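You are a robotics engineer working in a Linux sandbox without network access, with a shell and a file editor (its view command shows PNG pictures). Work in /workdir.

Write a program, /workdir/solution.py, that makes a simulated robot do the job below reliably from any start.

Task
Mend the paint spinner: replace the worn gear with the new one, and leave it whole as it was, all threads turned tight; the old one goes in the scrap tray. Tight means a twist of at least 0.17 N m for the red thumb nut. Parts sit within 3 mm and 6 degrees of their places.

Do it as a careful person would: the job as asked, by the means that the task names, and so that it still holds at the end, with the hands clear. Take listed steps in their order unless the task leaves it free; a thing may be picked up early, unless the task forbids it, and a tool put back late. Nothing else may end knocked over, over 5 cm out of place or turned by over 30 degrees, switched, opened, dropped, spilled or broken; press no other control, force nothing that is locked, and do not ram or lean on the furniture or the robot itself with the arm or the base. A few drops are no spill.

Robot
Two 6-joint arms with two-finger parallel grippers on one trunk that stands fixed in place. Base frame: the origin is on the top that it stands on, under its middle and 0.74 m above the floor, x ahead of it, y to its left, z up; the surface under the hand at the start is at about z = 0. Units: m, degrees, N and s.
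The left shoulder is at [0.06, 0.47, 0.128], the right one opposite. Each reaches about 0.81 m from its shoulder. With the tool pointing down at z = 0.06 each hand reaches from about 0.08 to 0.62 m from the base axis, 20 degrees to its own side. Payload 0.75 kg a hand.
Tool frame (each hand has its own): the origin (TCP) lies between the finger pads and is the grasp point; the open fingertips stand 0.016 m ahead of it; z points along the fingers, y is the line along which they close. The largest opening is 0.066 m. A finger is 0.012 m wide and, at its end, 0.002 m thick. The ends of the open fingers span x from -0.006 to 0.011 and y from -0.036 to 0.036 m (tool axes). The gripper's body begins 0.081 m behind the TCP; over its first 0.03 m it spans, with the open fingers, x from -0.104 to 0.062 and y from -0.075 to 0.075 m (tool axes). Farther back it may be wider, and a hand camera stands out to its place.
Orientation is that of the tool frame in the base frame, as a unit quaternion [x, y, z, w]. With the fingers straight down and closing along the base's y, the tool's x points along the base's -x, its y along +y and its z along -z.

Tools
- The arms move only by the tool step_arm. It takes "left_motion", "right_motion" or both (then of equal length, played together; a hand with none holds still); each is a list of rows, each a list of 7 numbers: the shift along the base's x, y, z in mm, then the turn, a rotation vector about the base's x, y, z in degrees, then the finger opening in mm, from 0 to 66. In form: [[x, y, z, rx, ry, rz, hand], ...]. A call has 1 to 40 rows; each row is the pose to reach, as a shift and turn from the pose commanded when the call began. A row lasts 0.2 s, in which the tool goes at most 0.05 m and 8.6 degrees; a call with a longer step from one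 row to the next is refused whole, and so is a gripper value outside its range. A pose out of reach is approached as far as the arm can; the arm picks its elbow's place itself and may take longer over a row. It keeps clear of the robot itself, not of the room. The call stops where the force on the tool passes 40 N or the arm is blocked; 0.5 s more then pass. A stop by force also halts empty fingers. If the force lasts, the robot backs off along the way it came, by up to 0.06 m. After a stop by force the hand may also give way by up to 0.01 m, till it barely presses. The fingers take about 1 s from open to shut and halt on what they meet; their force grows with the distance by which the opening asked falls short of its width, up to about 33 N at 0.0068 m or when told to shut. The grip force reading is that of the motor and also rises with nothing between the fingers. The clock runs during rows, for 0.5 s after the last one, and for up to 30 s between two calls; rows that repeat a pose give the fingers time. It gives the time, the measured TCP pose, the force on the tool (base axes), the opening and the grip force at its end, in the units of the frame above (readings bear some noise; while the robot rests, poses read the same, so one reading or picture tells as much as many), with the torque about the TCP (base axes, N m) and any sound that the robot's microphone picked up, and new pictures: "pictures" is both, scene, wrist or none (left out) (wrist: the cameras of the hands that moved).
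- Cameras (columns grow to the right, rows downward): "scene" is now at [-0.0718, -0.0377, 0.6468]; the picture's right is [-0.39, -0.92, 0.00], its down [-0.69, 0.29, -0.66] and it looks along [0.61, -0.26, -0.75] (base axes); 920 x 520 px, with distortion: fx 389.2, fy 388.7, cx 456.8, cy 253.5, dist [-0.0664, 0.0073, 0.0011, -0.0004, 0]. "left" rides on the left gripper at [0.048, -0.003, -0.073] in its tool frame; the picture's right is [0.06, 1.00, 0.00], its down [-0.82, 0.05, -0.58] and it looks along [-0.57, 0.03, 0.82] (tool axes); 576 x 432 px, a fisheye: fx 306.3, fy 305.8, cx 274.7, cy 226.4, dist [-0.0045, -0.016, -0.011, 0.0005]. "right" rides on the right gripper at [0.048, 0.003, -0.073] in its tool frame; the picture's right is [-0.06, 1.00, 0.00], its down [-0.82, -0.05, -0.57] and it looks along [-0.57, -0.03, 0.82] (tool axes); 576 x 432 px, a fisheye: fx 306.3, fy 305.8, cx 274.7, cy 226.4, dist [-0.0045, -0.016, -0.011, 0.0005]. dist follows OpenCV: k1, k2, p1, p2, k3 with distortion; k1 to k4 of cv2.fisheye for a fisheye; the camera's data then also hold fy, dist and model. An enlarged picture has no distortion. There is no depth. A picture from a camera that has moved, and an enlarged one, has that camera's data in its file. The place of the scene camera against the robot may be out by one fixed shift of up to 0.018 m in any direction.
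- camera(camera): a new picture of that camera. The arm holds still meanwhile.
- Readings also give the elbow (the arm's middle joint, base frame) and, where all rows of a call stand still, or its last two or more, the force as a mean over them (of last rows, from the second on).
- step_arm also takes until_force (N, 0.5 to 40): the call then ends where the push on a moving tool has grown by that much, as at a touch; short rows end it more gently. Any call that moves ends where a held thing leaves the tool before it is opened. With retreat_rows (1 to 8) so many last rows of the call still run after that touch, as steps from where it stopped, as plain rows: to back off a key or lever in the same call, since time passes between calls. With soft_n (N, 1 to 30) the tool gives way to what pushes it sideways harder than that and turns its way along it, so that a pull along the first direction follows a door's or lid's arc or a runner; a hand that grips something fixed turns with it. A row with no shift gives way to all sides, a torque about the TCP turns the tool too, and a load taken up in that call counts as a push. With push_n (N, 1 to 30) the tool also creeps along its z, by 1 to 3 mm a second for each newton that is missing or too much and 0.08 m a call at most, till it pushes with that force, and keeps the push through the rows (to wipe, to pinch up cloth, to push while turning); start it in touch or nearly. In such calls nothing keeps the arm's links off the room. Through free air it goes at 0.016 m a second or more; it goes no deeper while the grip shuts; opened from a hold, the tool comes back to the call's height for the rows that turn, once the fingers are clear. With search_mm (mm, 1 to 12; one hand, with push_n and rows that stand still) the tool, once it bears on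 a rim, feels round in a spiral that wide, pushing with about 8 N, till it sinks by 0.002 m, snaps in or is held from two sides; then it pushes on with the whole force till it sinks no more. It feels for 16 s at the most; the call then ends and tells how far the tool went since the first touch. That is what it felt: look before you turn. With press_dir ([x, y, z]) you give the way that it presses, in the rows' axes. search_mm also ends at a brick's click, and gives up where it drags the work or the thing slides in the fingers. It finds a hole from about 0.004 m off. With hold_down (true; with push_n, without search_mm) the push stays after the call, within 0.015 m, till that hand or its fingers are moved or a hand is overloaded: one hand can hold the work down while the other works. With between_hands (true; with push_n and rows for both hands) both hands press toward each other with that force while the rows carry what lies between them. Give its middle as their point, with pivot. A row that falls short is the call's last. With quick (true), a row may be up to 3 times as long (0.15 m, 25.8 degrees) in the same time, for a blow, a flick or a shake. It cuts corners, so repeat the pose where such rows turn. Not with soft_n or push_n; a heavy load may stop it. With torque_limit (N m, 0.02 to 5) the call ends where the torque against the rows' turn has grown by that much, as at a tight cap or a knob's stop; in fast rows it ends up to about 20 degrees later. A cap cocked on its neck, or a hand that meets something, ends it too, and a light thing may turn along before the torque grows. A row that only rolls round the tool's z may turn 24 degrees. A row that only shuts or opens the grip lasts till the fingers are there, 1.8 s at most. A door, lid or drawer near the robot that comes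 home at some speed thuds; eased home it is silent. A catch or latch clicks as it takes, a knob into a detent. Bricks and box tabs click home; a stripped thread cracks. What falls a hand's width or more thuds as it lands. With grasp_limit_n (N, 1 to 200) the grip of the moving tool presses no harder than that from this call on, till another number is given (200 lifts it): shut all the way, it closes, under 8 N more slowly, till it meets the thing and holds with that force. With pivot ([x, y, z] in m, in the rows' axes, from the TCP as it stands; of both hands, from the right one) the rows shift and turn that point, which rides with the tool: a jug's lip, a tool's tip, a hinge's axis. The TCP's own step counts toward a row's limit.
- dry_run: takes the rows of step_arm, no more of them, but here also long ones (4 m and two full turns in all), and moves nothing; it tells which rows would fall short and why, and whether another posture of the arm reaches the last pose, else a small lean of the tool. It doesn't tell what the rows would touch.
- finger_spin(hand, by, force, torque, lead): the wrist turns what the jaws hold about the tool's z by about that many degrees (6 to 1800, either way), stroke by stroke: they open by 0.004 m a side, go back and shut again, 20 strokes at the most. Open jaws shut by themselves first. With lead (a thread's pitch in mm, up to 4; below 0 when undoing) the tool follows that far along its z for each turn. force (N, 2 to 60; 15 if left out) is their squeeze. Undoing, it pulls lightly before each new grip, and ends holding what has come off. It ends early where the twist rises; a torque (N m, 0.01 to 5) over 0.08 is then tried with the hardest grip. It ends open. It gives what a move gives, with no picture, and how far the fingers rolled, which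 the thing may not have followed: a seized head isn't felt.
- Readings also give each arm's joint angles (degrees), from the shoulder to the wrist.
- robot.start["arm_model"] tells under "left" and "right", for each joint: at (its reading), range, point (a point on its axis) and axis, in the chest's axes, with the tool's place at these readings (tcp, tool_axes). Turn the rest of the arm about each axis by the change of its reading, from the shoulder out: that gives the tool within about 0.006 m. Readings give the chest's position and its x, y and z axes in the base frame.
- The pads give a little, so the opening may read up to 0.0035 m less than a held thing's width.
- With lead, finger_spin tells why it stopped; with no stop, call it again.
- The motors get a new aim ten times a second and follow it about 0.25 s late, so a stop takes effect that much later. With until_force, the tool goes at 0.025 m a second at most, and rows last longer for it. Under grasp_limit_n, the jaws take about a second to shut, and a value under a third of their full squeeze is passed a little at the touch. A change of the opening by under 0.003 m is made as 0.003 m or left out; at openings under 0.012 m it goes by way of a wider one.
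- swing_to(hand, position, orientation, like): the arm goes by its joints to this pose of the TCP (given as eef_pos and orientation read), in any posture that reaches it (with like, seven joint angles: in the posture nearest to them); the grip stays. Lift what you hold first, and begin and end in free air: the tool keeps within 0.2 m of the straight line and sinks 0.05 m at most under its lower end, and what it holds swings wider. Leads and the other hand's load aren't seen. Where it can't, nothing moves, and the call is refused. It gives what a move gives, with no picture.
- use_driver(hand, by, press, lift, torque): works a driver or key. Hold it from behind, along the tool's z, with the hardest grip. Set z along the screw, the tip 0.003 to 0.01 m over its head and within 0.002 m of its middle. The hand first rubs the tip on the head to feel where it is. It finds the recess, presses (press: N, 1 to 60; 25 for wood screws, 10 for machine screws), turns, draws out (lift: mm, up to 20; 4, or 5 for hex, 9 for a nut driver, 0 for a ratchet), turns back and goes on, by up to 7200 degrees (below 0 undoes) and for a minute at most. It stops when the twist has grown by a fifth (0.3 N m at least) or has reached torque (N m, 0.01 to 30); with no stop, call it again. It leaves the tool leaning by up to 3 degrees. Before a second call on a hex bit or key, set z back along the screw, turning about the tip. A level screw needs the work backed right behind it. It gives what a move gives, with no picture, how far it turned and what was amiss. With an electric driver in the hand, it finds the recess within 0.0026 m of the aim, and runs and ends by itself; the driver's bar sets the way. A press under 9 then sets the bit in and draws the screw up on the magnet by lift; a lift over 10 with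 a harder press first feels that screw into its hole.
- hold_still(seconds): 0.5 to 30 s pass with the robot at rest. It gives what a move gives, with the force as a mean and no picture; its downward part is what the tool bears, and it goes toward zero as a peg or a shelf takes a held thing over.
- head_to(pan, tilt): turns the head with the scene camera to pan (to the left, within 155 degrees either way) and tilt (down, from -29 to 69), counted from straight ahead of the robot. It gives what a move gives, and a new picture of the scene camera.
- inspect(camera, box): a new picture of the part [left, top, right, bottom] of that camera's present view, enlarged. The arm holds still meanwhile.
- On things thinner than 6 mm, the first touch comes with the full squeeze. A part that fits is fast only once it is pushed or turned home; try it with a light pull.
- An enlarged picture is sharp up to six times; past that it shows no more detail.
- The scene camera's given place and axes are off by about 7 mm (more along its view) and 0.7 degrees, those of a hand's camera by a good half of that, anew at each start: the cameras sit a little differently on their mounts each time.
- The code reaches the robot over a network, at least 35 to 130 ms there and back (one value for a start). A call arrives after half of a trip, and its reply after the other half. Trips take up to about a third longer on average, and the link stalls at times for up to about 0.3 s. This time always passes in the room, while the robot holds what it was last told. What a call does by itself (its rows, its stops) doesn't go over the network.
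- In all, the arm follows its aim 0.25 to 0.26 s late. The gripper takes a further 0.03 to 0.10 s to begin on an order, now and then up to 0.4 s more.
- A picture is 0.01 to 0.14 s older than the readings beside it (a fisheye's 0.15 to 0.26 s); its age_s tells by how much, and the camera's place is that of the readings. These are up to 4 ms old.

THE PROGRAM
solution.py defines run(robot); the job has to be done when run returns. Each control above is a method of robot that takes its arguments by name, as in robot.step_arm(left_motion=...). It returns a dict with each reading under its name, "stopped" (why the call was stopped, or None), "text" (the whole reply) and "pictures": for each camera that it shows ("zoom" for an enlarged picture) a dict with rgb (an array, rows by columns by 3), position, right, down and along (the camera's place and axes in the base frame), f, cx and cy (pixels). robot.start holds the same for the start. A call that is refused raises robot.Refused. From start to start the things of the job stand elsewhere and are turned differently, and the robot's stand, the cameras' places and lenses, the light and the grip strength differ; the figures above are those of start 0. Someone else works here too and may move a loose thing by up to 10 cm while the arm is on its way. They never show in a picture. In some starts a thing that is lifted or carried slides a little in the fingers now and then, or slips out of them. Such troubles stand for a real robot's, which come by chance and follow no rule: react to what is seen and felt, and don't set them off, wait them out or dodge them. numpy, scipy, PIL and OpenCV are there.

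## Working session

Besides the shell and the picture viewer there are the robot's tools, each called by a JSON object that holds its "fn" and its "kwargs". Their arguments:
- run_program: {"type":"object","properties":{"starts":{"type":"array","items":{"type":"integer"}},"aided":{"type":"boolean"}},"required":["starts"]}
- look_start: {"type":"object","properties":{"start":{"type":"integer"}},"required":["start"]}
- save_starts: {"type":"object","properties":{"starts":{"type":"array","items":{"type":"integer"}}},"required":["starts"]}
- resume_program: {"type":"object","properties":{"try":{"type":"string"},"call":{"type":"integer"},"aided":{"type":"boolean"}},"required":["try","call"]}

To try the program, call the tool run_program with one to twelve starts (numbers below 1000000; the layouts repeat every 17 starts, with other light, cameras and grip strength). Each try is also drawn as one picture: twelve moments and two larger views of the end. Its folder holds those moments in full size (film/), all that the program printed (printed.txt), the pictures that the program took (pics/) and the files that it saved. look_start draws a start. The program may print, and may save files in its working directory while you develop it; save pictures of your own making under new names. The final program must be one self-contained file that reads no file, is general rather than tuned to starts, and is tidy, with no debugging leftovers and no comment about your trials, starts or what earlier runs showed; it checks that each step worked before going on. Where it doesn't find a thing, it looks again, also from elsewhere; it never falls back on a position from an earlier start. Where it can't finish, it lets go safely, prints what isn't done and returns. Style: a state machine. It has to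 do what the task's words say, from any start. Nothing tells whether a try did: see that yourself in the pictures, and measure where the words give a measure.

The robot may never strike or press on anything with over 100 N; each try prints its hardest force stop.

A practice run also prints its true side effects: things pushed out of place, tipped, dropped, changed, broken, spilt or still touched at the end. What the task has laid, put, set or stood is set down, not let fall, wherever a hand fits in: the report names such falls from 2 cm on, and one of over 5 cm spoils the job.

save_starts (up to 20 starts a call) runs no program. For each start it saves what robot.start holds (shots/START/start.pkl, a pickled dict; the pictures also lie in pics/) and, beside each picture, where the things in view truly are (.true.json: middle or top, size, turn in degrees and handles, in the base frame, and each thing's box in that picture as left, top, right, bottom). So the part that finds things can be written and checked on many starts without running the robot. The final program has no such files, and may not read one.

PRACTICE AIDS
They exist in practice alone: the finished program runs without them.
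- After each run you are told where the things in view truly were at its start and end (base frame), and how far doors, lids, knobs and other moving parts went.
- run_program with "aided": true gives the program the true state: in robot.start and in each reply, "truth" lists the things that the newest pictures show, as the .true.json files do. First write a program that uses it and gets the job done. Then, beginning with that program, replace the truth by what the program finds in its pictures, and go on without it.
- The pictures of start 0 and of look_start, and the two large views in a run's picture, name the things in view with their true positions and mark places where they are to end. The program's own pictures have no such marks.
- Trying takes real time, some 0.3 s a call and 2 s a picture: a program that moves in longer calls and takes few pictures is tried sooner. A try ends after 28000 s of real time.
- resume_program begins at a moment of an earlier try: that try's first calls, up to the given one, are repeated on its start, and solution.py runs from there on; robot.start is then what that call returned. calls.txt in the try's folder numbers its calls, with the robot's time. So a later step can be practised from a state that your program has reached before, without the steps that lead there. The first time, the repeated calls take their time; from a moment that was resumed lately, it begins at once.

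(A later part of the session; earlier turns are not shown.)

```bash
cd /workdir; sed -n '/STATE PICK new gear/,$p' runs/019_start5/printed.txt | cut -c1-170 | head -230
```

```text
[207 292s] STATE PICK new gear real 772
[208 294s]     move [ 396.9 -254.   134.4] e [-1.7   0.13  0.68 -0.02  0.02 -0.04] w 36.4 F [-4.4, -2.3, -2.7]
[209 294s]   see new gear m 0.98 [ 400.2 -254.2    9.9] tilt [-0.  -0.1] yaw -1.5 d [3.7 1.2 1.9] 0.6s
[210 296s]     move [ 400.2 -251.5  134.6] e [-2.02  1.67  0.79  0.08  0.22  0.36] w 36.4 F [1.5, 2.7, 0.6]
[211 300s]     settle [ 406.  -248.8   54.1] e [ 0.42  2.    1.15  0.15 -0.11  0.24] w 36.4 F [4.9, 3.0, -1.5]
[212 300s]   see new gear m 1.00 [ 400.3 -255.     8.9] tilt [ 0.  -0.1] yaw -1.6 d [ 0.1 -0.8 -1. ] 0.3s
[213 303s]     settle [ 404.2 -251.3   52.7] e [-1.55  0.31  0.65 -0.05  0.27 -0.02] w 36.4 F [-3.6, -2.1, -0.8]
[214 306s]     settle [ 405.6 -251.8   52.4] e [-0.14 -0.2   0.42  0.04 -0.06 -0.03] w 36.4 F [-0.5, -0.5, -1.2]
[215 306s]   see new gear m 1.00 [ 400.  -255.3    9.2] tilt [0.1 0. ] yaw -1.6 d [-0.2 -0.2  0.2] 0.3s
[216 308s]     press [ 400.8 -254.3   31. ] e [-1.61 -0.58 -2.22 -0.11  0.48 -0.08] w 36.4 F [-5.0, -2.9, 0.1]
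[218 310s]     grip [ 401.2 -254.    31. ] e [ 0.4   0.3  -0.01  0.14 -0.08 -0.  ] w 14.0 F [0.0, 1.7, 0.2] q7 -0.3 wound -0.061 tw 0.05
[219 313s]     move [ 400.4 -253.6  134.3] e [-0.43  0.67  0.52  0.11  0.07  0.06] w 14.0 F [-0.3, 0.1, -1.6]
[220 313s]   see new gear m 0.78 [ 398.9 -254.6  112.4] tilt [0.2 0.1] yaw -2.2 d [-0.2  0.3 -0. ] 0.3s
[220 313s]   hold [ 1.6 -0.2 21.8] tilt [-0.2 -0.3] yaw 0.2
[220 313s] STATE FIT new gear real 806
[221 318s]     move [315.5 -61.1 132.8] e [ 0.84 -2.51 -0.97 -0.03 -0.39 -0.05] w 14.0 F [0.0, 0.2, -0.9]
[222 318s]   see spinner m 0.78 [316.3 -60.2   6.8] tilt [ 0.1 -0.2] yaw -40.7 d [-0.3 -0.3  0.1] 0.6s
[223 320s]     move [344.6 -83.1 134.3] e [ 3.56 -1.93  0.5   0.02 -0.24 -0.46] w 14.0 F [2.1, 1.7, 0.1]
[224 320s]   see new gear m 0.93 [345.4 -84.  112.5] tilt [-0.2 -0.3] yaw -41.3 d [-0.5  0.1 -0. ] 0.3s
[224 320s]   hold [ 1.1  0.1 21.9] tilt [-0.2 -0.3] yaw 0.3
[225 320s]   see spinner m 0.62 [316.4 -59.9   7. ] tilt [ 0.  -0.1] yaw -40.8 d [0.1 0.2 0.2] 1.3s
[226 325s]     settle [341.2 -80.7  80.5] e [-0.65 -0.01 -1.83 -0.07 -0.06  0.08] w 13.7 F [0.4, 2.8, -0.9]
[227 325s]   see new gear m 0.89 [342.6 -81.8  58.9] tilt [-0.5 -0.7] yaw -40.8 d [ 0.4 -0.4  0.2] 0.3s
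[227 325s]   hold [ 1.7  0.2 21.6] tilt [-0.2 -0.2] yaw 0.4
[228 325s]   see spinner m 0.56 [317.  -60.7   7.3] tilt [-0.  -0.1] yaw -40.9 d [ 0.6 -0.8  0.3] 1.1s
[229 330s]     settle [340.9 -81.9  81.3] e [-1.02 -0.79 -1.06 -0.23  0.26 -0.11] w 13.7 F [-1.7, -2.9, -2.4]
[230 332s]     settle [344.3 -82.1  82.8] e [ 2.38 -1.07  0.41  0.01 -0.08 -0.11] w 13.7 F [0.0, -0.9, -1.4]
[231 336s]     settle [342.3 -80.1  83.8] e [ 0.39  1.01  1.5   0.11 -0.13 -0.11] w 13.7 F [-0.1, -0.6, -0.9]
[232 338s]     settle [341.4 -81.6  82.2] e [-0.52 -0.48 -0.16 -0.12  0.21  0.26] w 13.7 F [-3.3, -4.4, -2.2]
[233 338s]   see new gear m 0.90 [342.2 -82.5  60.2] tilt [-0.5 -0.7] yaw -40.8 d [-0.5  0.1 -0.4] 0.3s
[233 338s]   hold [ 1.2  0.4 22. ] tilt [-0.  -0.2] yaw 0.7
[234 338s]   see spinner m 0.58 [316.6 -60.6   7.1] tilt [-0.  -0.2] yaw -40.9 d [-0.3  0.1 -0.2] 1.1s
[235 343s]     settle [342.8 -81.8  80.8] e [ 0.64 -0.61 -1.78  0.03 -0.16  0.  ] w 13.7 F [2.1, 3.8, -0.8]
[236 346s]     settle [342.6 -80.5  83.8] e [ 0.43  0.6   1.23  0.17 -0.09 -0.35] w 13.7 F [-1.7, -0.4, -2.3]
[237 346s]   see new gear m 0.92 [343.6 -81.3  62.1] tilt [-0.5 -1.1] yaw -41.2 d [ 0.1 -0.   0.4] 0.3s
[237 346s]   hold [ 1.3  0.4 21.6] tilt [-0.1 -0.1] yaw 0.7
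[238 346s]   see spinner m 0.60 [316.7 -60.7   7.2] tilt [-0.  -0.1] yaw -40.8 d [ 0.1 -0.1  0.1] 1.1s
[239 349s]     press [341.9 -81.9  68.2] e [ 0.82  0.7   2.22  0.35 -0.2  -0.11] w 13.7 F [-0.3, -0.7, 2.2]
[240 350s]     press [342.1 -82.1  59.1] e [ 0.4  -0.22  0.95 -0.14  0.14 -0.09] w 13.7 F [2.4, 2.7, 2.6]
[241 351s]     press [342.1 -82.2  49.5] e [ 0.43 -0.37  0.4  -0.14  0.13 -0.07] w 13.7 F [0.9, 0.6, 3.1]
[242 352s]     press [342.1 -82.2  46.4] e [ 0.44 -0.39  5.4  -0.04  0.09 -0.08] w 13.7 F [0.1, -2.4, 11.2]
[244 354s]     grip [341.1 -82.5  47.6] e [-1.01 -0.3   1.12 -0.17  0.19  0.01] w 35.8 F [-2.6, -3.4, -2.5] q7 -85.8 wound -0.083 tw 0.06
[245 356s]     move [340.6 -82.9 137. ] e [-1.49 -0.66  3.23 -0.07  0.1   0.25] w 35.8 F [-4.3, -5.5, -3.0]
[246 356s]   see spinner m 0.72 [316.3 -60.    7.1] tilt [ 0.1 -0.1] yaw -40.9 d [-0.4  0.7 -0. ] 0.3s
[247 356s]   see new gear m 0.93 [342.  -82.7  25.3] tilt [-0.  -0.1] yaw -42.9 d [-0.1 -0.4  1. ] 0.3s
[247 356s] STATE PICK black gear real 922
[248 360s]     move [118.6 -26.  134.5] e [-0.2  -1.55  0.65 -0.22  0.08  0.29] w 35.8 F [0.4, -2.2, -0.8]
[249 360s]   see black gear m 0.85 [118.6 -26.2  -2.4] tilt [-0.1  0.3] yaw -90.6 d [-0.   1.5 -0.2] 0.3s
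[250 361s]     move [119.3 -24.3 134.8] e [ 0.55 -1.25  0.95 -0.26  0.11  0.27] w 40.6 F [-0.7, -3.6, -1.6]
[251 365s]     settle [119.3 -19.9  35.2] e [-0.01  0.44  0.53  0.31  0.01  0.05] w 40.6 F [-0.3, 0.6, -2.5]
[252 365s]   see black gear m 0.85 [118.8 -28.8  -1.9] tilt [0.1 0.4] yaw -90.8 d [ 0.2 -2.7  0.4] 0.8s
[253 369s]     settle [118.9 -24.3  35.8] e [-0.71 -1.34  0.67 -0.36  0.12  0.22] w 40.6 F [-0.5, -4.2, -1.6]
[254 372s]     settle [120.6 -23.3  35.8] e [ 1.   -0.34  0.73  0.04  0.01 -0.11] w 40.6 F [-1.1, -3.6, -1.0]
[255 372s]   see black gear m 0.84 [119.1 -28.4  -1.9] tilt [-0.1  0.4] yaw -90.8 d [0.3 0.4 0. ] 0.4s
[256 373s]     press [120.6 -25.4  20. ] e [ 1.44  0.84 -0.36  0.31  0.06 -0.13] w 40.6 F [-0.1, -1.4, 2.2]
[258 376s]     grip [120.3 -24.3  19.8] e [-0.29  1.1  -0.12  0.32 -0.03 -0.  ] w 19.0 F [0.2, 1.0, 0.2] q7 -0.1 wound -0.061 tw 0.04
[259 379s]     move [119.7 -23.1 134.2] e [-0.9   2.35  0.41  0.25  0.01 -0.02] w 19.0 F [0.3, 3.3, -0.2]
[260 379s]   see black gear m 0.85 [119.3 -25.6 112.2] tilt [-0.1  0.1] yaw -90.6 d [ 0.8  1.6 -0.3] 0.3s
[260 379s]   hold [ 2.6 -0.  22. ] tilt [ 0.2 -0.3] yaw -0.3
[260 379s] STATE FIT black gear real 964
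[261 382s]     move [314.8 -59.7 133. ] e [ 0.13 -1.07 -0.79  0.08 -0.04 -0.14] w 19.0 F [-1.0, -1.2, -2.1]
[262 382s]   see spinner m 0.76 [316.  -60.2   7. ] tilt [ 0.2 -0.3] yaw -40.8 d [-0.4 -0.2 -0.2] 0.5s
[263 384s]     move [314.3 -58.6 133.6] e [-0.71  0.29 -0.4   0.08 -0.09  0.08] w 19.0 F [-0.1, -1.3, -0.9]
[264 384s]   see black gear m 0.84 [316.2 -60.4 111.7] tilt [ 0.1 -0.1] yaw -40.7 d [ 0.1 -0.2  0.2] 0.3s
[264 384s]   hold [ 2.8  0.1 21.8] tilt [ 0.3 -0.2] yaw -0.3
[265 384s]   see spinner m 0.75 [316.4 -60.1   6.9] tilt [ 0.1 -0.1] yaw -40.8 d [ 0.4  0.2 -0.1] 0.2s
[266 388s]     settle [314.1 -57.8 118.8] e [-0.69  0.41 -0.   -0.1   0.07 -0.06] w 19.0 F [-1.2, -3.1, -2.2]
[267 388s]   see black gear m 0.87 [315.9 -59.4  97.2] tilt [-0.3 -0.8] yaw -40.7 d [-0.2  0.   0.2] 0.4s
[267 388s]   hold [ 2.6  0.2 21.6] tilt [ 0.3 -0.1] yaw -0.4
[268 388s]   see spinner m 0.74 [316.5 -60.2   7.1] tilt [ 0.1 -0.2] yaw -40.8 d [ 0.1 -0.2  0.2] 0.6s
[269 392s]     settle [314.7 -57.6 116.6] e [-0.3   1.03 -2.23  0.02 -0.17  0.14] w 19.0 F [4.6, 7.1, -0.1]
[270 395s]     settle [314.  -58.9 118. ] e [-1.   -0.36 -0.8  -0.36  0.12  0.04] w 19.0 F [-1.9, -1.7, -3.5]
[271 395s]   see black gear m 0.82 [315.7 -60.4  96.1] tilt [-0.3 -0.6] yaw -40.7 d [-0.1  0.1 -0.2] 0.3s
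[271 395s]   hold [ 2.5  0.2 21.8] tilt [ 0.3 -0.1] yaw -0.4
[272 395s]   see spinner m 0.73 [316.3 -60.1   6.8] tilt [ 0.  -0.2] yaw -40.8 d [-0.2  0.1 -0.3] 0.6s
[273 399s]     settle [315.3 -56.1 119.3] e [ 0.42  2.42  0.5   0.36 -0.14  0.15] w 19.0 F [4.3, 6.7, 0.9]
[274 402s]     settle [315.  -58.1 118.2] e [ 0.12  0.43 -0.58  0.04 -0.01  0.04] w 19.0 F [1.0, 2.5, -1.7]
[275 402s]   see black gear m 0.84 [316.9 -59.4  96.1] tilt [-0.5 -1.1] yaw -40.8 d [ 0.1  0.1 -0.2] 0.4s
[275 402s]   hold [ 2.5  0.1 22. ] tilt [ 0.3 -0.1] yaw -0.3
[276 402s]   see spinner m 0.71 [316.7 -60.1   6.6] tilt [ 0.  -0.2] yaw -40.8 d [ 0.3  0.  -0.2] 0.6s
[277 404s]     press [314.8 -58.8 105.9] e [ 0.16  0.14  1.19  0.1   0.04 -0.07] w 19.0 F [-1.8, -1.7, 1.5]
[278 405s]     press [315.  -58.9  95.3] e [ 0.03 -0.1  -0.55 -0.05 -0.05 -0.07] w 19.0 F [-0.1, 2.4, 2.8]
[279 407s]     press [314.9 -59.3  85.8] e [-0.04 -0.55  0.5   0.09  0.01 -0.1 ] w 19.0 F [-0.5, 0.3, 1.9]
[280 408s]     press [315.2 -59.   76.8] e [ 0.28 -0.29  0.91 -0.02  0.05 -0.12] w 19.0 F [1.3, 1.5, 3.6]
[281 409s]     press [315.  -58.7  68. ] e [ 0.01 -0.05  1.2  -0.02  0.04 -0.15] w 19.0 F [0.8, 2.0, 2.7]
[282 410s]     press [315.4 -58.6  59.2] e [ 0.44  0.02  1.21 -0.09  0.18 -0.16] w 19.0 F [0.4, -0.1, 2.9]
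[283 411s]     press [315.3 -58.9  53.2] e [ 0.37 -0.33  3.99  0.12  0.09 -0.18] w 19.0 F [0.6, 2.9, 9.1]
[285 413s]     grip [315.1 -59.1  53.4] e [-0.2  -0.2   0.21 -0.1   0.04  0.11] w 40.9 F [2.8, 5.3, -0.6] q7 -81.1 wound -0.057 tw -0.12
[286 415s]     move [314.1 -59.2 136.6] e [-1.17 -0.3   2.6  -0.08  0.09  0.08] w 40.9 F [-4.8, -7.5, -4.0]
[287 415s]   see spinner m 0.80 [316.1 -60.5   6.7] tilt [ 0.1 -0. ] yaw -40.8 d [-0.6 -0.4  0.1] 0.2s
[288 415s]   see black gear m 0.77 [316.1 -60.2  31.2] tilt [-0. -0.] yaw -40.7 d [-0.1  0.3  0.3] 0.3s
[288 415s] STATE PICK bridge real 1052
[289 421s]     move [ 262.8 -208.4  134.9] e [ 0.61 -0.78  0.91  0.28 -0.32 -0.34] w 40.9 F [1.4, 0.7, -1.5]
[290 421s]   see bridge m 0.90 [ 258.8 -209.4    9.5] tilt [0.6 1.1] yaw 180.0 d [0.  0.2 0.3] 0.2s
[291 423s]     move [ 262.7 -208.3  134.4] e [ 0.04 -1.39  0.47  0.07 -0.06 -0.32] w 49.0 F [-1.1, 0.9, -0.2]
[292 426s]     settle [ 264.9 -206.    42. ] e [ 0.85 -0.21  0.46  0.24 -0.08 -0.27] w 49.0 F [2.0, 3.4, -0.5]
[293 426s]   see bridge m 0.95 [ 259.6 -209.8    8.9] tilt [0.  0.9] yaw 179.9 d [ 0.7 -0.5 -0.7] 0.3s
[294 428s]     press [ 262.4 -209.4   27. ] e [ 0.99 -0.21  0.66  0.28 -0.27 -0.18] w 49.0 F [-0.9, -1.1, 2.1]
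[296 431s]     grip [ 262.9 -209.    27. ] e [ 0.51  0.4  -0.01  0.11 -0.12 -0.  ] w 27.7 F [3.2, 3.7, 0.5] q7 52.6 wound -0.069 tw 0.04
[297 434s]     move [ 261.4 -210.1  134.1] e [-0.97 -0.73  0.12 -0.01 -0.09  0.2 ] w 27.7 F [-0.4, 0.0, -0.8]
[298 434s]   see bridge m 0.89 [ 258.8 -210.5  115.4] tilt [0.1 0.8] yaw -179.9 d [ 0.7  0.5 -0.6] 0.3s
[298 434s]   hold [ 2.5 -0.1 18.7] tilt [-0.3  0.1] yaw -0.1
[298 434s] STATE FIT bridge real 1081
[299 439s]     move [314.1 -60.3 133.8] e [-0.3  -1.39 -0.19 -0.29  0.28  0.01] w 27.7 F [0.9, 2.2, -1.3]
[300 439s]   see spinner m 0.72 [316.4 -59.9   7. ] tilt [ 0.6 -0.5] yaw -40.8 d [0.3 0.7 0.3] 0.5s
[301 441s]     move [314.4 -61.  135.9] e [-0.88 -1.68  1.91 -0.31 -0.11 -0.07] w 27.7 F [-4.0, -4.3, -2.8]
[302 441s]   see bridge m 0.91 [315.9 -62.8 117.2] tilt [ 0.4 -0.1] yaw -41.0 d [-0.5 -0.2  0. ] 0.2s
[302 441s]   hold [ 2.3  0.4 18.7] tilt [-0.2  0.1] yaw 0.0
[303 441s]   see spinner m 0.72 [316.2 -60.1   6.9] tilt [ 0.5 -0.4] yaw -40.9 d [-0.2 -0.2 -0.2] 0.5s
[304 445s]     settle [316.6 -59.  115.8] e [ 0.92 -0.26  0.08  0.01 -0.27  0.04] w 27.7 F [2.8, 4.6, -0.3]
[305 445s]   see bridge m 0.84 [318.1 -60.2  96.9] tilt [-0.1 -0.9] yaw -40.9 d [-0.1  0.2 -0.2] 0.3s
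[305 445s]   hold [ 2.1  0.3 18.9] tilt [-0.   0.5] yaw 0.1
[306 445s]   see spinner m 0.63 [316.4 -60.2   6.8] tilt [ 0.5 -0.5] yaw -40.9 d [ 0.2 -0.1 -0.1] 1.1s
[307 448s]     press [315.  -59.8 101.8] e [-0.37 -0.55  0.82  0.04  0.13 -0.07] w 27.7 F [-0.9, -2.6, 0.0]
[308 449s]     press [314.7 -59.2  93.5] e [-0.9   0.24  1.71  0.2   0.21 -0.09] w 27.7 F [5.7, 10.9, -0.3]
[309 450s]     press [314.9 -59.6  83.5] e [-0.61 -0.23  0.02  0.35  0.27 -0.11] w 27.7 F [1.0, 1.6, 3.5]
[310 451s]     press [315.1 -59.6  73.5] e [-0.31 -0.23  0.02  0.24  0.31 -0.14] w 27.7 F [0.5, 1.7, 3.0]
[311 452s]     press [315.5 -59.3  66.1] e [ 0.1  -0.02  2.61  0.34  0.26 -0.16] w 27.7 F [2.8, 2.9, 8.6]
[313 454s]     grip [315.6 -59.   66.4] e [0.1 0.3 0.3 0.  0.  0. ] w 49.6 F [4.6, 7.1, 0.1] q7 -81.7 wound -0.067 tw -0.01
[314 456s]     move [313.3 -60.4 134.4] e [-2.14 -1.12  0.31 -0.15  0.23  0.09] w 49.6 F [-4.0, -5.3, -3.0]
[315 456s]   see spinner m 0.62 [315.8 -61.3   6.8] tilt [0.2 0. ] yaw -40.8 d [-0.7 -1.1  0.1] 1.1s
[316 456s]   see bridge m 0.78 [316.6 -60.3  48. ] tilt [-1.3 -1. ] yaw -40.9 d [0.7 1.  0.6] 0.3s
[316 456s] STATE PICK platter real 1143
[317 459s]     move [313.5 -62.9 135.4] e [-0.85 -3.29  1.35 -0.25  0.44 -0.13] w 49.6 F [-4.4, -7.2, -3.8]
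[318 459s]   see spinner m 0.62 [316.3 -60.4   7. ] tilt [ 0.1 -0.2] yaw -40.7 d [0.5 1.  0.1] 2.3s
[319 464s]     move [  59.8 -166.3  134. ] e [ 0.38  1.1   0.07  0.03 -0.06 -0.07] w 49.6 F [-0.5, 2.3, -0.3]
[320 464s]   see platter m 1.00 [  59.1 -170.3   -0.9] tilt [-0.1  0.3] yaw -90.5 d [-0.7  0.2 -0.1] 0.1s
[321 465s]     move [  59.3 -166.4  134.2] e [ 0.54  0.74  0.27  0.06  0.06 -0.19] w 53.5 F [0.8, 4.7, 0.0]
[322 469s]     settle [  59.6 -162.3   41.5] e [ 0.53 -0.14  0.23  0.08  0.03  0.07] w 53.5 F [-0.6, 2.4, -1.0]
[323 469s]   see platter m 0.99 [  60.2 -170.3   -1. ] tilt [-0.2  0.2] yaw -90.6 d [ 1.1 -0.  -0.1] 0.2s
[324 470s]     press [  59.2 -167.4   25.4] e [ 0.19  0.16  1.44  0.16  0.19 -0.03] w 53.5 F [0.0, -0.9, 2.6]
[325 471s]     press [  59.2 -168.9   23.6] e [ 0.18 -0.85  0.98 -0.06  0.2  -0.03] w 53.5 F [-0.4, -3.0, 2.0]
[327 473s]     grip [  58.9 -169.5   23.8] e [-0.32 -0.6   0.22 -0.24  0.09  0.  ] w 31.6 F [0.3, 3.9, -0.1] q7 -0.2 wound -0.042 tw -0.08
[328 476s]     move [  59.2 -170.6  133.8] e [-0.01 -1.7  -0.17 -0.33  0.05  0.09] w 31.6 F [-0.3, 1.2, -1.6]
[329 476s]   see platter m 0.97 [  59.2 -171.5  109.3] tilt [-0.3  0.1] yaw -90.7 d [-1.3 -0.1  0.3] 0.2s
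[329 476s]   hold [ 0.6 -0.  24.5] tilt [-0.7 -0.5] yaw 0.9
[329 476s] STATE FIT platter real 1176
[330 479s]     move [315.2 -61.4 133.4] e [-0.41 -2.14 -0.58 -0.55  0.43 -0.18] w 31.6 F [-1.6, -2.0, -2.1]
[331 479s]   see platter m 0.97 [315.4 -61.6 108.7] tilt [0.4 0.4] yaw -41.0 d [-0.2  0.7 -0.2] 0.2s
[331 479s]   hold [-0.  -0.4 24.7] tilt [-0.7 -0.5] yaw 1.0
[332 482s]     settle [314.5 -61.3 119.2] e [-1.76 -0.73 -2.57 -0.52  0.51 -0.04] w 31.6 F [-1.1, -0.2, -2.6]
[333 482s]   see platter m 0.98 [314.8 -61.9  94.6] tilt [ 0.1 -0.3] yaw -40.7 d [ 0.  -0.8  0.1] 0.2s
[333 482s]   hold [ 0.5  0.2 24.6] tilt [-0.6 -0.3] yaw 0.9
[334 486s]     settle [316.9 -59.3 119.9] e [ 0.71  0.55 -1.8  -0.04  0.05 -0.11] w 31.6 F [4.2, 5.8, -0.7]
[335 489s]     settle [315.1 -60.1 119.6] e [-1.09 -0.26 -2.09 -0.26  0.13 -0.22] w 31.6 F [3.6, 6.4, -2.7]
[336 492s]     settle [315.3 -60.3 122.8] e [-0.89 -0.46  1.09  0.07  0.01  0.26] w 31.6 F [-0.4, -1.2, -2.6]
[337 495s]     settle [315.4 -60.  123.9] e [-0.79 -0.16  2.19  0.07  0.01 -0.25] w 31.6 F [1.9, 3.8, -2.3]
[338 495s]   see platter m 0.97 [316.  -60.   99.1] tilt [-0.4 -1.1] yaw -41.0 d [ 0.1  0.2 -0.2] 0.1s
[338 495s]   hold [ 0.5 -0.1 24.8] tilt [-0.6 -0.4] yaw 0.9
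[339 496s]     press [315.8 -59.9 105.7] e [-0.12  0.38  0.93  0.08 -0.02  0.24] w 31.6 F [-3.3, -4.4, -0.5]
[340 498s]     press [316.6 -59.4  97.6] e [ 0.67  0.72  1.92  0.11 -0.1  -0.04] w 31.6 F [7.1, 11.3, -0.6]
[341 499s]     press [316.9 -59.6  87.4] e [ 1.    0.48 -0.19 -0.1  -0.02 -0.06] w 31.6 F [0.1, 0.9, 2.8]
[342 500s]     press [316.8 -59.7  82. ] e [ 0.93  0.33  4.6  -0.11 -0.02 -0.08] w 31.6 F [2.1, 3.7, 10.6]
[344 502s]     grip [316.6 -60.1  83.1] e [-0.21 -0.39  1.01 -0.06  0.15  0.15] w 53.5 F [-3.4, -4.8, -2.3] q7 -82.1 wound -0.062 tw 0.07
[345 503s]     move [317.2 -58.9 138.2] e [ 0.41  0.77  4.24  0.3  -0.2   0.31] w 53.5 F [-2.2, -3.3, -2.8]
[346 503s]   see platter m 1.00 [316.3 -60.5  57.5] tilt [0. 0.] yaw -40.7 d [-0.1  0.1  0. ] 0.2s
[346 503s] STATE PICK red nut real 1233
[347 508s]     move [ 431.5 -170.8  135.5] e [ 0.68 -1.1   1.54  0.03  0.   -0.17] w 53.5 F [-4.7, -3.6, -3.2]
[348 508s]   see red nut m 0.72 [ 430.  -170.1   12.8] tilt [-0.1 -0.7] yaw -88.9 d [-1.2  0.7 -0.5] 0.2s
[349 509s]     move [ 431.2 -171.1  137.9] e [ 1.33  0.43  3.91  0.52 -0.56  0.17] w 46.2 F [2.1, 1.3, 0.5]
[350 513s]     settle [ 433.7 -166.6   50.8] e [ 1.27  1.75  1.91  0.28 -0.23  0.41] w 46.2 F [1.7, 1.6, -0.8]
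[351 513s]   see red nut m 0.86 [ 430.3 -171.2   10.2] tilt [0.  0.4] yaw -89.6 d [ 0.3 -1.1 -2.6] 0.3s
[352 516s]     settle [ 435.2 -168.7   47.6] e [ 2.35  0.28  1.26  0.21 -0.34 -0.22] w 46.2 F [4.6, 2.5, -1.3]
[353 519s]     settle [ 432.9 -168.8   46.4] e [ 0.05  0.16  0.08  0.03 -0.16 -0.12] w 46.2 F [4.9, 4.1, -0.6]
[354 519s]   see red nut m 0.80 [ 430.5 -170.8   10. ] tilt [ 0.2 -0. ] yaw -89.2 d [ 0.1  0.3 -0.2] 0.3s
[355 521s]     press [ 429.9 -170.9   30.7] e [-0.46  0.08  1.39  0.17 -0.06 -0.03] w 46.2 F [-1.3, -0.5, 1.9]
[356 522s]     press [ 429.9 -171.    30. ] e [-0.27  0.14  1.88  0.26 -0.18 -0.03] w 46.2 F [-1.3, -0.6, 3.5]
[358 524s]     grip [ 429.2 -171.8   28.6] e [-0.7  -0.8  -1.39 -0.04  0.11 -0.11] w 23.5 F [4.2, 4.7, 1.1] q7 0.9 wound -0.087 tw 0.01
[359 527s]     move [ 428.2 -171.7  135.1] e [-1.69 -0.65  1.17  0.04  0.16  0.17] w 23.5 F [-2.7, -1.1, -2.3]
[360 527s]   see red nut m 0.80 [ 430.  -170.7  115.2] tilt [-0.  -0.1] yaw -89.4 d [ 0.6  0.  -1.4] 0.3s
[360 527s]   hold [-2.2 -0.3 20. ] tilt [-0.3  0.2] yaw -2.2
[360 527s] STATE FIT red nut real 1269
[361 529s]     move [314.7 -60.1 133.8] e [-2.89 -1.84 -0.22 -0.14  0.18  0.43] w 23.5 F [-1.0, -1.8, -1.9]
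[362 529s]   see platter m 1.00 [317.  -60.5  57.5] tilt [0.  0.1] yaw -40.7 d [ 0.7 -0.  -0. ] 0.1s
[363 533s]     move [319.4 -62.6 135.8] e [ 1.3  -0.66  1.8   0.07 -0.13 -0.2 ] w 23.5 F [4.3, 8.5, 1.9]
[364 533s]   see red nut m 0.90 [318.  -60.8 116.1] tilt [-0.2  0.2] yaw -40.8 d [-0.2  0.1  0.3] 0.3s
[364 533s]   hold [-2.4 -0.3 19.7] tilt [-0.1  0.2] yaw -2.3
[365 533s]   see platter m 1.00 [316.8 -60.1  57.7] tilt [-0.1 -0.1] yaw -40.7 d [-0.2  0.4  0.2] 0.1s
[366 536s]     settle [318.1 -63.  117.1] e [-0.28 -1.29  0.02 -0.26  0.13 -0.03] w 23.5 F [3.0, 4.4, -2.0]
[367 536s]   see red nut m 0.93 [316.3 -61.1  97.2] tilt [-0.4 -0.6] yaw -40.7 d [-0.4 -0.1 -0.1] 0.3s
[367 536s]   hold [-2.6  0.1 19.8] tilt [-0.2  0.2] yaw -2.3
[368 536s]   see platter m 1.00 [316.6 -60.2  57.7] tilt [-0.1 -0. ] yaw -40.7 d [-0.2 -0.1 -0.1] 0.1s
[369 540s]     settle [318.7 -61.6 117.9] e [ 0.14  0.12  0.83  0.04 -0.07 -0.02] w 23.5 F [3.1, 5.1, 0.0]
[370 540s]   see red nut m 0.90 [317.3 -60.1  97.9] tilt [-0.7 -0.8] yaw -40.8 d [ 0.2 -0.5 -0.2] 0.3s
[370 540s]   hold [-2.1  0.3 20. ] tilt [-0.1  0.2] yaw -2.3
[371 540s]   see platter m 1.00 [316.8 -60.5  57.5] tilt [-0.1 -0.1] yaw -40.7 d [ 0.2 -0.3 -0.2] 0.2s
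[372 543s]     settle [320.3 -62.1 118.4] e [ 1.73 -0.48  1.34  0.08 -0.15  0.21] w 23.5 F [0.7, 1.7, -0.4]
[373 546s]     settle [318.7 -61.8 116.9] e [ 0.14 -0.19 -0.14  0.06  0.11 -0.  ] w 23.5 F [2.0, 2.2, 0.1]
[374 546s]   see red nut m 0.90 [317.2 -59.8  97.1] tilt [-0.5 -0.9] yaw -40.6 d [-0.   0.4  0.2] 0.3s
[374 546s]   hold [-2.4 -0.  19.8] tilt [-0.1  0.2] yaw -2.4
[375 546s]   see platter m 1.00 [316.8 -60.3  57.6] tilt [-0.1 -0. ] yaw -40.7 d [-0.   0.2  0.2] 0.2s
[376 548s]     press [318.7 -62.3 103.7] e [ 0.44 -0.22  1.55  0.12 -0.1  -0.02] w 23.5 F [-3.8, -7.5, 0.6]
[378 550s]     grip [318.6 -62.3 103.8] e [-0.1 -0.   0.1 -0.   0.   0. ] w 45.4 F [2.9, 4.5, -1.1] q7 -79.3 wound -0.052 tw -0.04
[379 551s]     move [317.8 -63.  134.6] e [-0.85 -0.66  0.57 -0.05  0.16  0.09] w 45.4 F [-2.9, -2.6, -1.5]
[380 551s]   see platter m 1.00 [316.5 -60.7  57.6] tilt [0.  0.1] yaw -40.7 d [-0.3 -0.4 -0.1] 0.1s
[381 551s]   see red nut m 0.95 [316.9 -60.6  84.3] tilt [-0.1  0.1] yaw -40.0 d [0.4 0.1 0.7] 0.2s
[381 551s] STATE SCREW_ON  real 1336
[382 556s]     move [317.5 -58.2 133.2] e [-0.28  0.36 -0.84 -0.29  0.21 -0.29] w 45.4 F [1.1, 2.7, 0.0]
[383 556s]   see platter m 0.99 [317.2 -59.6  57.6] tilt [-0.2 -0.1] yaw -40.7 d [0.8 1.2 0. ] 0.1s
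[384 557s]     move [317.3 -59.9 133.2] e [ 0.55  0.6  -0.9   0.23 -0.33 -0.18] w 45.4 F [5.8, 7.8, 1.3]
[385 557s]   see red nut m 0.92 [316.4 -60.4  83.8] tilt [0.  0.3] yaw -40.1 d [-0.5  0.2 -0.6] 0.2s
[387 564s]     move [316.7 -59.8 134.6] e [ 0.34  0.38  0.54  0.17 -0.12 -0.3 ] w 45.4 F [4.2, 5.9, 2.7]
[388 567s]     settle [315.4 -60.7 116.8] e [-1.32 -0.82 -2.96 -0.44  0.09 -0.02] w 45.4 F [-0.9, 0.3, -2.4]
[389 567s]   see red nut m 0.84 [316.5 -60.5  84.4] tilt [ 0.3 -0.2] yaw -40.3 d [ 0.1 -0.   0.7] 0.3s
[390 570s]     settle [315.  -60.2 118.9] e [-1.91 -0.2  -1.53 -0.28 -0.01  0.06] w 45.4 F [-0.7, -1.5, -1.8]
[391 573s]     settle [316.6 -58.6 120.5] e [-0.31  1.42  0.04  0.23 -0.1   0.1 ] w 45.4 F [1.4, 1.7, -0.4]
[392 576s]     settle [317.3 -60.2 121.7] e [ 0.38 -0.17  1.26 -0.13 -0.09 -0.04] w 45.4 F [0.0, -0.6, -1.9]
[393 576s]   see red nut m 0.85 [316.4 -60.4  84.1] tilt [ 0.3 -0. ] yaw -40.1 d [-0.1  0.1 -0.3] 0.3s
[394 578s]     press [316.9 -59.6 104.3] e [ 0.3   0.95  1.78  0.32  0.04 -0.05] w 45.4 F [-1.6, -1.8, 1.7]
[395 578s]     press [316.9 -59.9 103.8] e [ 0.32  0.68  1.92  0.28 -0.04 -0.05] w 45.4 F [-2.1, -2.7, 1.1]
[397 579s]   see platter m 1.00 [316.5 -60.3  57.9] tilt [ 0.  -0.1] yaw -40.8 d [-0.7 -0.8  0.3] 0.1s
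[398 579s]   see red nut m 0.74 [316.6 -60.3  84.2] tilt [ 0.1 -0.1] yaw -40.1 d [0.2 0.1 0.1] 0.3s
[399 582s]     grip [316.9 -60.4 104. ] e [-0.   -0.49  0.21 -0.03  0.11  0.  ] w 23.0 F [0.1, -0.1, -0.3] q7 -160.2 wound -0.074 tw 0.02
[400 586s]     roll [316.9 -60.  103.3] e [ 0.03 -0.11  3.4   0.06  0.13  0.76] w 23.0 F [1.7, 3.0, 1.1] q7 159.1 wound 0.012 tw -0.05
[401 586s]     grip [318.1 -58.4 103.2] e [ 1.23  1.49  3.36  0.67 -0.11  0.18] w 33.9 F [2.4, 4.3, 0.9] q7 159.6 wound -0.041 tw -0.08
[402 590s]     roll [316.5 -60.9 102.9] e [-0.4  -0.99  0.02 -0.11  0.33 -0.6 ] w 33.9 F [-3.2, -4.9, -3.0] q7 -159.5 wound -0.131 tw 0.03
[403 590s]   see platter m 1.00 [316.1 -60.8  57.4] tilt [0.1 0. ] yaw -38.5 d [-0.4 -0.5 -0.4] 0.2s
[404 590s]   see red nut m 0.74 [316.8 -60.2  83.5] tilt [ 0.3 -0.7] yaw -35.8 d [ 0.2  0.1 -0.7] 0.3s
[405 592s]     grip [316.5 -60.8 103.3] e [-0.4  -0.89  0.42 -0.1   0.33 -0.24] w 23.0 F [-3.7, -4.5, -0.6] q7 -159.9 wound -0.092 tw 0.01
[406 595s]     roll [317.  -61.1 102.4] e [ 0.13 -1.21  3.4  -0.02  0.22  0.35] w 22.7 F [0.9, 2.0, 3.6] q7 159.4 wound -0.022 tw -0.16
[407 596s]     grip [317.6 -59.9 102.5] e [ 0.73 -0.01  3.48  0.37  0.09  0.1 ] w 33.6 F [-1.8, -2.7, -1.6] q7 159.6 wound -0.045 tw -0.07
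[408 600s]     roll [317.3 -61.3 102.9] e [ 0.41 -1.39  0.89  0.06  0.14 -0.97] w 33.6 F [-2.4, -3.3, -2.4] q7 -159.2 wound -0.164 tw 0.11
[409 600s]   see platter m 1.00 [316.7 -60.2  57.7] tilt [-0.  -0.1] yaw -39.0 d [0.5 0.7 0.3] 0.2s
[410 600s]   see red nut m 0.71 [316.8 -59.9  82.4] tilt [ 0.  -0.6] yaw -32.3 d [-0.   0.3 -1.1] 0.3s
[411 602s]     grip [317.2 -60.4 103.1] e [ 0.31 -0.5   1.09  0.07  0.14 -0.24] w 23.0 F [2.0, 3.0, 0.9] q7 -159.9 wound -0.091 tw 0.03
[412 605s]     roll [317.1 -60.2 102.6] e [ 0.22 -0.31  1.47  0.12  0.04  0.6 ] w 22.7 F [-0.8, -1.2, 0.5] q7 159.3 wound -0.005 tw -0.09
[413 606s]     grip [316.7 -60.8 102.7] e [-0.18 -0.9   1.59 -0.02  0.22  0.03] w 33.6 F [-4.0, -6.3, -2.6] q7 159.8 wound -0.063 tw -0.09
[414 609s]     roll [317.2 -60.8 103.1] e [ 0.32 -0.91  1.97 -0.01 -0.   -0.72] w 33.6 F [-1.8, -3.2, -1.2] q7 -159.4 wound -0.153 tw 0.09
[415 609s]   see platter m 1.00 [317.2 -60.6  57.7] tilt [-0.2 -0. ] yaw -38.2 d [ 0.5 -0.4 -0. ] 0.1s
[416 609s]   see red nut m 0.70 [316.7 -60.3  81.6] tilt [ 0.  -0.4] yaw -26.9 d [-0.1 -0.4 -0.8] 0.3s
```

```bash
cd /workdir && sed -n '/^\[417 /,$p' runs/019_start5/printed.txt | grep -v "settle\|move" | cut -c1-170 | head -95
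```

```text
[417 612s]     grip [318.3 -59.5 103.1] e [ 1.42  0.39  2.03  0.32 -0.26 -0.14] w 23.0 F [-1.5, -0.9, -0.7] q7 -159.9 wound -0.089 tw 0.02
[418 615s]     roll [317.4 -58.8 102.7] e [ 0.53  1.08  2.53  0.42 -0.16  0.34] w 22.7 F [0.6, 0.8, -0.5] q7 159.6 wound -0.040 tw -0.12
[419 616s]     grip [317.4 -58.8 102.7] e [ 0.53  1.08  2.53  0.41 -0.16  0.09] w 33.6 F [2.7, 3.0, -0.8] q7 159.9 wound -0.068 tw -0.07
[420 619s]     roll [316.4 -60.1 103. ] e [-0.48 -0.21  2.77  0.18  0.18 -0.61] w 33.6 F [-4.5, -5.6, -1.6] q7 -159.5 wound -0.137 tw 0.06
[421 619s]   see platter m 1.00 [316.7 -60.2  57.4] tilt [-0.  -0.1] yaw -38.7 d [-0.4  0.4 -0.3] 0.1s
[422 619s]   see red nut m 0.75 [317.  -60.   80.5] tilt [ 0.3 -0.6] yaw -23.0 d [ 0.2  0.3 -1.1] 0.3s
[423 622s]     grip [317.4 -60.2 103.1] e [ 0.52 -0.31  2.86  0.22  0.07 -0.14] w 23.0 F [-2.8, -4.9, -0.8] q7 -160.0 wound -0.078 tw -0.00
[424 625s]     roll [317.2 -59.3 102.4] e [ 0.34  0.58  3.13  0.35 -0.07  0.51] w 22.7 F [1.3, 2.7, 2.5] q7 159.4 wound -0.018 tw -0.05
[425 626s]     grip [317.2 -59.3 102.6] e [0.33 0.59 3.24 0.37 0.09 0.03] w 33.6 F [-0.3, -0.3, -0.7] q7 159.8 wound -0.061 tw -0.05
[426 630s]     roll [316.6 -60.4 102.4] e [-0.27 -0.52  3.05  0.06  0.14 -0.72] w 33.6 F [-3.4, -5.2, -2.2] q7 -159.4 wound -0.150 tw 0.06
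[427 630s]   see platter m 1.00 [316.3 -61.   57.4] tilt [0.1 0.1] yaw -38.6 d [-0.5 -0.8 -0. ] 0.1s
[428 630s]   see red nut m 0.72 [316.8 -60.3  79.5] tilt [0.4 0.1] yaw -16.8 d [-0.1 -0.3 -1.1] 0.2s
[429 632s]     grip [318.1 -59.5 102.6] e [ 1.23  0.38  3.32  0.4  -0.12 -0.14] w 23.0 F [-0.1, -0.4, 0.0] q7 -160.0 wound -0.079 tw 0.00
[430 635s]     roll [317.2 -58.7 101.7] e [ 0.34  1.18  3.32  0.6  -0.03  0.5 ] w 22.7 F [-0.1, -0.8, -0.3] q7 159.3 wound -0.010 tw -0.11
[431 636s]     grip [317.1 -59.3 101.7] e [ 0.24  0.58  3.32  0.43 -0.   -0.07] w 33.6 F [-1.7, -2.5, -1.3] q7 159.9 wound -0.075 tw -0.00
[432 639s]     roll [317.  -59.9 101.7] e [ 0.14 -0.03  3.23  0.21  0.07 -0.5 ] w 33.6 F [-1.0, -1.1, 0.1] q7 -159.6 wound -0.124 tw 0.09
[433 639s]   see platter m 1.00 [316.9 -60.   57.4] tilt [-0.  -0.1] yaw -40.4 d [ 0.6  1.  -0. ] 0.2s
[434 639s]   see red nut m 0.72 [317.3 -59.8  79. ] tilt [ 0.3 -0.4] yaw -12.2 d [ 0.4  0.4 -0.5] 0.2s
[435 642s]     grip [318.3 -59.5 101.7] e [ 1.44  0.38  3.31  0.4  -0.12 -0.14] w 22.7 F [2.1, 2.4, 2.4] q7 -160.0 wound -0.077 tw -0.02
[436 645s]     roll [317.4 -56.1 101.7] e [ 0.57  3.75  4.15  1.1  -0.51  0.33] w 22.4 F [-2.1, -4.0, -0.4] q7 159.7 wound -0.053 tw -0.14
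[437 646s]     grip [316.6 -58.  102. ] e [-0.24  1.86  4.49  0.67 -0.12  0.34] w 34.4 F [0.7, 0.1, 1.5] q7 159.6 wound -0.042 tw -0.05
[438 650s]     roll [316.6 -58.5 101.8] e [-0.25  1.36  4.3   0.61 -0.05 -0.36] w 34.4 F [-0.3, 0.4, -0.8] q7 -159.7 wound -0.115 tw 0.08
[439 650s]   see platter m 1.00 [316.6 -60.2  57.5] tilt [-0.  -0.1] yaw -40.2 d [-0.2 -0.2  0.1] 0.1s
[440 650s]   see red nut m 0.71 [316.7 -60.2  77.9] tilt [ 0.3 -0.2] yaw -14.4 d [-0.6 -0.4 -1.1] 0.3s
[441 652s]     grip [317.6 -60.  101.6] e [ 0.74 -0.13  4.11  0.36 -0.01 -0.14] w 24.6 F [0.6, 1.1, 1.2] q7 -160.0 wound -0.076 tw 0.02
[442 655s] !! step_arm stopped in row 8 (right hand): the held thing left the tool; the commanded pose is now the measured one [] {}
[443 656s]     roll [316.2 -69.6 112.3] e [-0.61 -1.3   1.88  0.2  -0.16  0.12] w 0.0 F [-0.6, -0.2, -4.8] q7 8.3 wound -0.108 tw 0.08
SCREW_ON: the arm stopped short (stopped in row 8 (right hand): the held thing left the tool; the commanded pose is now the measured one)
[443 656s] STATE RECOVER  real 1624
[445 658s]     grip [316.9 -68.2 113.3] e [0.7  1.31 0.99 0.36 0.03 0.  ] w 22.1 F [2.9, 4.9, 0.4] q7 8.1 wound -0.069 tw 0.05
[446 659s] STATE SCREW_ON  real 1628
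[448 660s]   see platter m 1.00 [317.2 -55.9  57.3] tilt [-0.1  0.1] yaw -42.3 d [ 0.6  4.3 -0.2] 0.2s
[450 662s]   see red nut m 0.84 [317.1 -56.1  77.7] tilt [-0.1 -0. ] yaw -16.1 d [ 0.4  4.1 -0.2] 0.5s
[454 672s]   see red nut m 0.83 [317.3 -55.8  78.2] tilt [ 0.2 -0.3] yaw -16.3 d [0.3 0.4 0.5] 0.3s
[455 673s]     press [316.4 -57.9  96.8] e [-0.69 -1.77 -0.93 -0.33  0.38 -0.24] w 45.9 F [-4.3, -7.3, -0.7]
[457 674s]   see platter m 1.00 [317.2 -56.1  57.6] tilt [0.1 0. ] yaw -42.3 d [-0.  -0.2  0.2] 0.2s
[458 674s]   see red nut m 0.76 [317.6 -55.8  78.1] tilt [0.2 0.3] yaw -15.9 d [ 0.2 -0.  -0.1] 0.2s
[459 677s]     grip [315.5 -57.5  96.8] e [-0.9   0.4   0.01  0.08  0.14  0.11] w 24.4 F [-0.9, -0.2, -0.7] q7 -160.0 wound -0.065 tw 0.13
[460 680s] !! step_arm stopped in row 8 (right hand): the held thing left the tool; the commanded pose is now the measured one [] {}
[461 680s]     roll [332.3 -59.2 107.7] e [ 0.99  0.11  1.08  0.19 -0.17  0.27] w 0.0 F [-0.1, 0.6, -4.1] q7 13.0 wound -0.077 tw 0.05
SCREW_ON: the arm stopped short (stopped in row 8 (right hand): the held thing left the tool; the commanded pose is now the measured one)
[461 680s] STATE RECOVER  real 1675
[463 682s]     grip [333.  -59.6 110.2] e [ 0.69 -0.49  2.49  0.15 -0.07 -0.1 ] w 22.1 F [2.1, 2.8, -0.9] q7 12.9 wound -0.074 tw -0.01
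[464 684s] STATE SCREW_ON  real 1679
[466 685s]   see platter m 0.99 [316.6 -73.3  57.9] tilt [0.  0.1] yaw -52.1 d [ -0.6 -17.2   0.3] 1.4s
[468 688s]   see red nut m 0.94 [316.5 -73.1  77.9] tilt [0.  0.5] yaw -16.2 d [ -1.  -17.4  -0.1] 1.4s
[472 699s]   see red nut m 0.80 [316.9 -72.6  78.5] tilt [-0.   0.1] yaw -16.0 d [0.3 0.5 0.6] 0.2s
[474 702s]   see red nut m 0.80 [316.7 -72.8  78.2] tilt [ 0.5 -0.2] yaw -16.4 d [-0.2 -0.2 -0.3] 0.3s
[475 704s]     press [316.2 -74.1  98.6] e [-0.71 -1.58  0.04 -0.22  0.18 -0.07] w 45.9 F [-3.1, -5.0, -0.3]
[476 704s]     press [316.2 -73.8  97.3] e [-0.68 -1.23 -0.39 -0.37  0.16 -0.07] w 45.9 F [-3.4, -5.1, 0.6]
[478 705s]   see platter m 1.00 [316.6 -73.   57.6] tilt [-0.  -0.1] yaw -52.2 d [ 0.1  0.3 -0.3] 0.1s
[479 705s]   see red nut m 0.72 [316.7 -72.9  78. ] tilt [ 0.6 -0.2] yaw -16.5 d [ 0.  -0.1 -0.1] 0.2s
[480 708s]     grip [315.2 -74.1  97.2] e [-1.   -0.3  -0.08 -0.18  0.19  0.  ] w 24.4 F [-1.1, -0.9, -0.3] q7 -160.1 wound -0.077 tw 0.01
[481 710s] !! step_arm stopped in row 9 (right hand): the held thing left the tool; the commanded pose is now the measured one [] {}
[482 711s]     roll [324.5 -73.2 104.4] e [-0.29  2.29  0.34  0.71 -0.42  0.27] w 0.0 F [3.5, 5.8, -6.3] q7 1.8 wound -0.099 tw 0.00
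SCREW_ON: the arm stopped short (stopped in row 9 (right hand): the held thing left the tool; the commanded pose is now the measured one)
[482 711s] STATE RECOVER  real 1743
[484 713s]     grip [325.7 -73.4 107.4] e [ 1.2  -0.29  2.98  0.21 -0.16 -0.2 ] w 22.1 F [5.5, 7.1, 2.0] q7 1.9 wound -0.080 tw -0.00
[485 714s] STATE SCREW_ON  real 1749
[487 715s]   see platter m 1.00 [313.3 -91.4  57.6] tilt [-0.1  0. ] yaw -66.4 d [ -3.3 -18.4   0. ] 1.3s
[489 718s]   see red nut m 0.94 [313.1 -91.4  78. ] tilt [-0.1  0.5] yaw -21.5 d [ -3.6 -18.5  -0. ] 1.2s
[493 729s]   see red nut m 0.83 [313.1 -91.4  78.5] tilt [0.2 0.3] yaw -21.4 d [ 0.  -0.1  0.5] 0.2s
[497 738s]   see red nut m 0.82 [313.1 -91.2  78.2] tilt [ 0.5 -0.2] yaw -21.7 d [ 0.   0.3 -0.3] 0.3s
[504 756s]   see red nut m 0.83 [313.4 -91.   78.5] tilt [ 0.3 -0. ] yaw -21.5 d [0.3 0.2 0.3] 0.3s
[505 758s]     press [313.  -91.4 101.9] e [-0.39 -0.33  2.21  0.28 -0.27 -0.02] w 45.9 F [0.7, 1.0, 3.0]
[506 759s]     press [312.5 -92.   97.1] e [-0.75 -0.72  1.25 -0.03 -0.16 -0.02] w 45.9 F [-1.0, -0.7, 1.7]
[508 760s]   see platter m 1.00 [313.3 -91.1  57.8] tilt [-0.  -0.1] yaw -66.5 d [-0.   0.3  0.1] 0.2s
[509 760s]   see red nut m 0.74 [313.4 -91.   78.3] tilt [ 0.5 -0.1] yaw -21.7 d [ 0.  -0.  -0.2] 0.3s
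[510 762s]     grip [312.  -92.4  97. ] e [-0.5  -0.39 -0.08 -0.06  0.22  0.  ] w 22.7 F [2.3, 5.0, -0.4] q7 -160.2 wound -0.076 tw -0.02
[511 765s] !! step_arm stopped in row 9 (right hand): the held thing left the tool; the commanded pose is now the measured one [] {}
[512 766s]     roll [325.4 -97.6 103.9] e [-0.02 -1.09 -0.09 -0.36  0.05  0.01] w 3.1 F [0.0, 1.1, -5.2] q7 29.7 wound -0.127 tw 0.06
SCREW_ON: the arm stopped short (stopped in row 9 (right hand): the held thing left the tool; the commanded pose is now the measured one)
[512 766s] STATE RECOVER  real 1860
[514 768s]     grip [325.2 -97.6 105.9] e [-0.2   0.    2.    0.    0.    0.01] w 22.1 F [1.8, 2.7, 0.7] q7 29.7 wound -0.087 tw -0.06
[515 769s] STATE SCREW_ON  real 1867
[517 771s]   see platter m 0.98 [ 307.3 -109.4   57.8] tilt [-0.  0.] yaw -79.7 d [ -6.  -18.3  -0. ] 1.4s
[519 774s]   see red nut m 0.94 [ 307.4 -108.9   78. ] tilt [0.1 0.5] yaw -16.4 d [ -6.1 -17.9  -0.3] 1.4s
[523 785s]   see red nut m 0.82 [ 307.6 -108.8   78.6] tilt [ 0.4 -0.4] yaw -16.7 d [0.2 0.1 0.6] 0.3s
[525 788s]   see red nut m 0.81 [ 307.5 -108.8   78.6] tilt [ 0.6 -0.2] yaw -16.7 d [-0.1  0.   0. ] 0.3s
[526 790s]     press [ 307.9 -110.1   96.7] e [ 0.19 -1.12 -0.86 -0.32  0.07  0.13] w 45.9 F [-4.5, -5.2, -0.7]
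[528 790s]   see platter m 1.00 [ 307.7 -108.8   57.8] tilt [-0.1 -0.1] yaw -79.8 d [0.4 0.5 0.1] 0.2s
[529 790s]   see red nut m 0.72 [ 307.8 -108.9   78.5] tilt [0.3 0.2] yaw -16.3 d [ 0.3 -0.1 -0.2] 0.2s
[530 793s]     grip [ 306.7 -109.8   97.2] e [-1.2   0.3   0.52 -0.06  0.22  0.01] w 24.1 F [-3.5, -3.2, 0.0] q7 -160.3 wound -0.069 tw 0.06
[531 797s] !! step_arm stopped in row 14 (right hand): the held thing left the tool; the commanded pose is now the measured one [] {}
[532 798s]     roll [304.9 -98.7 106.4] e [-0.31  1.3   1.98  0.17 -0.16  0.42] w 0.0 F [0.6, -0.7, -4.9] q7 139.0 wound -0.074 tw -0.07
SCREW_ON: the arm stopped short (stopped in row 14 (right hand): the held thing left the tool; the commanded pose is now the measured one)
[532 798s] STATE GIVE_UP  real 1941
[534 800s]     grip [304.7 -99.3 107.1] e [-0.2  -0.6   0.71 -0.08  0.08  0.  ] w 22.1 F [0.2, 0.7, -1.8] q7 139.0 wound -0.061 tw -0.02
Not done: tighten the nut.
```

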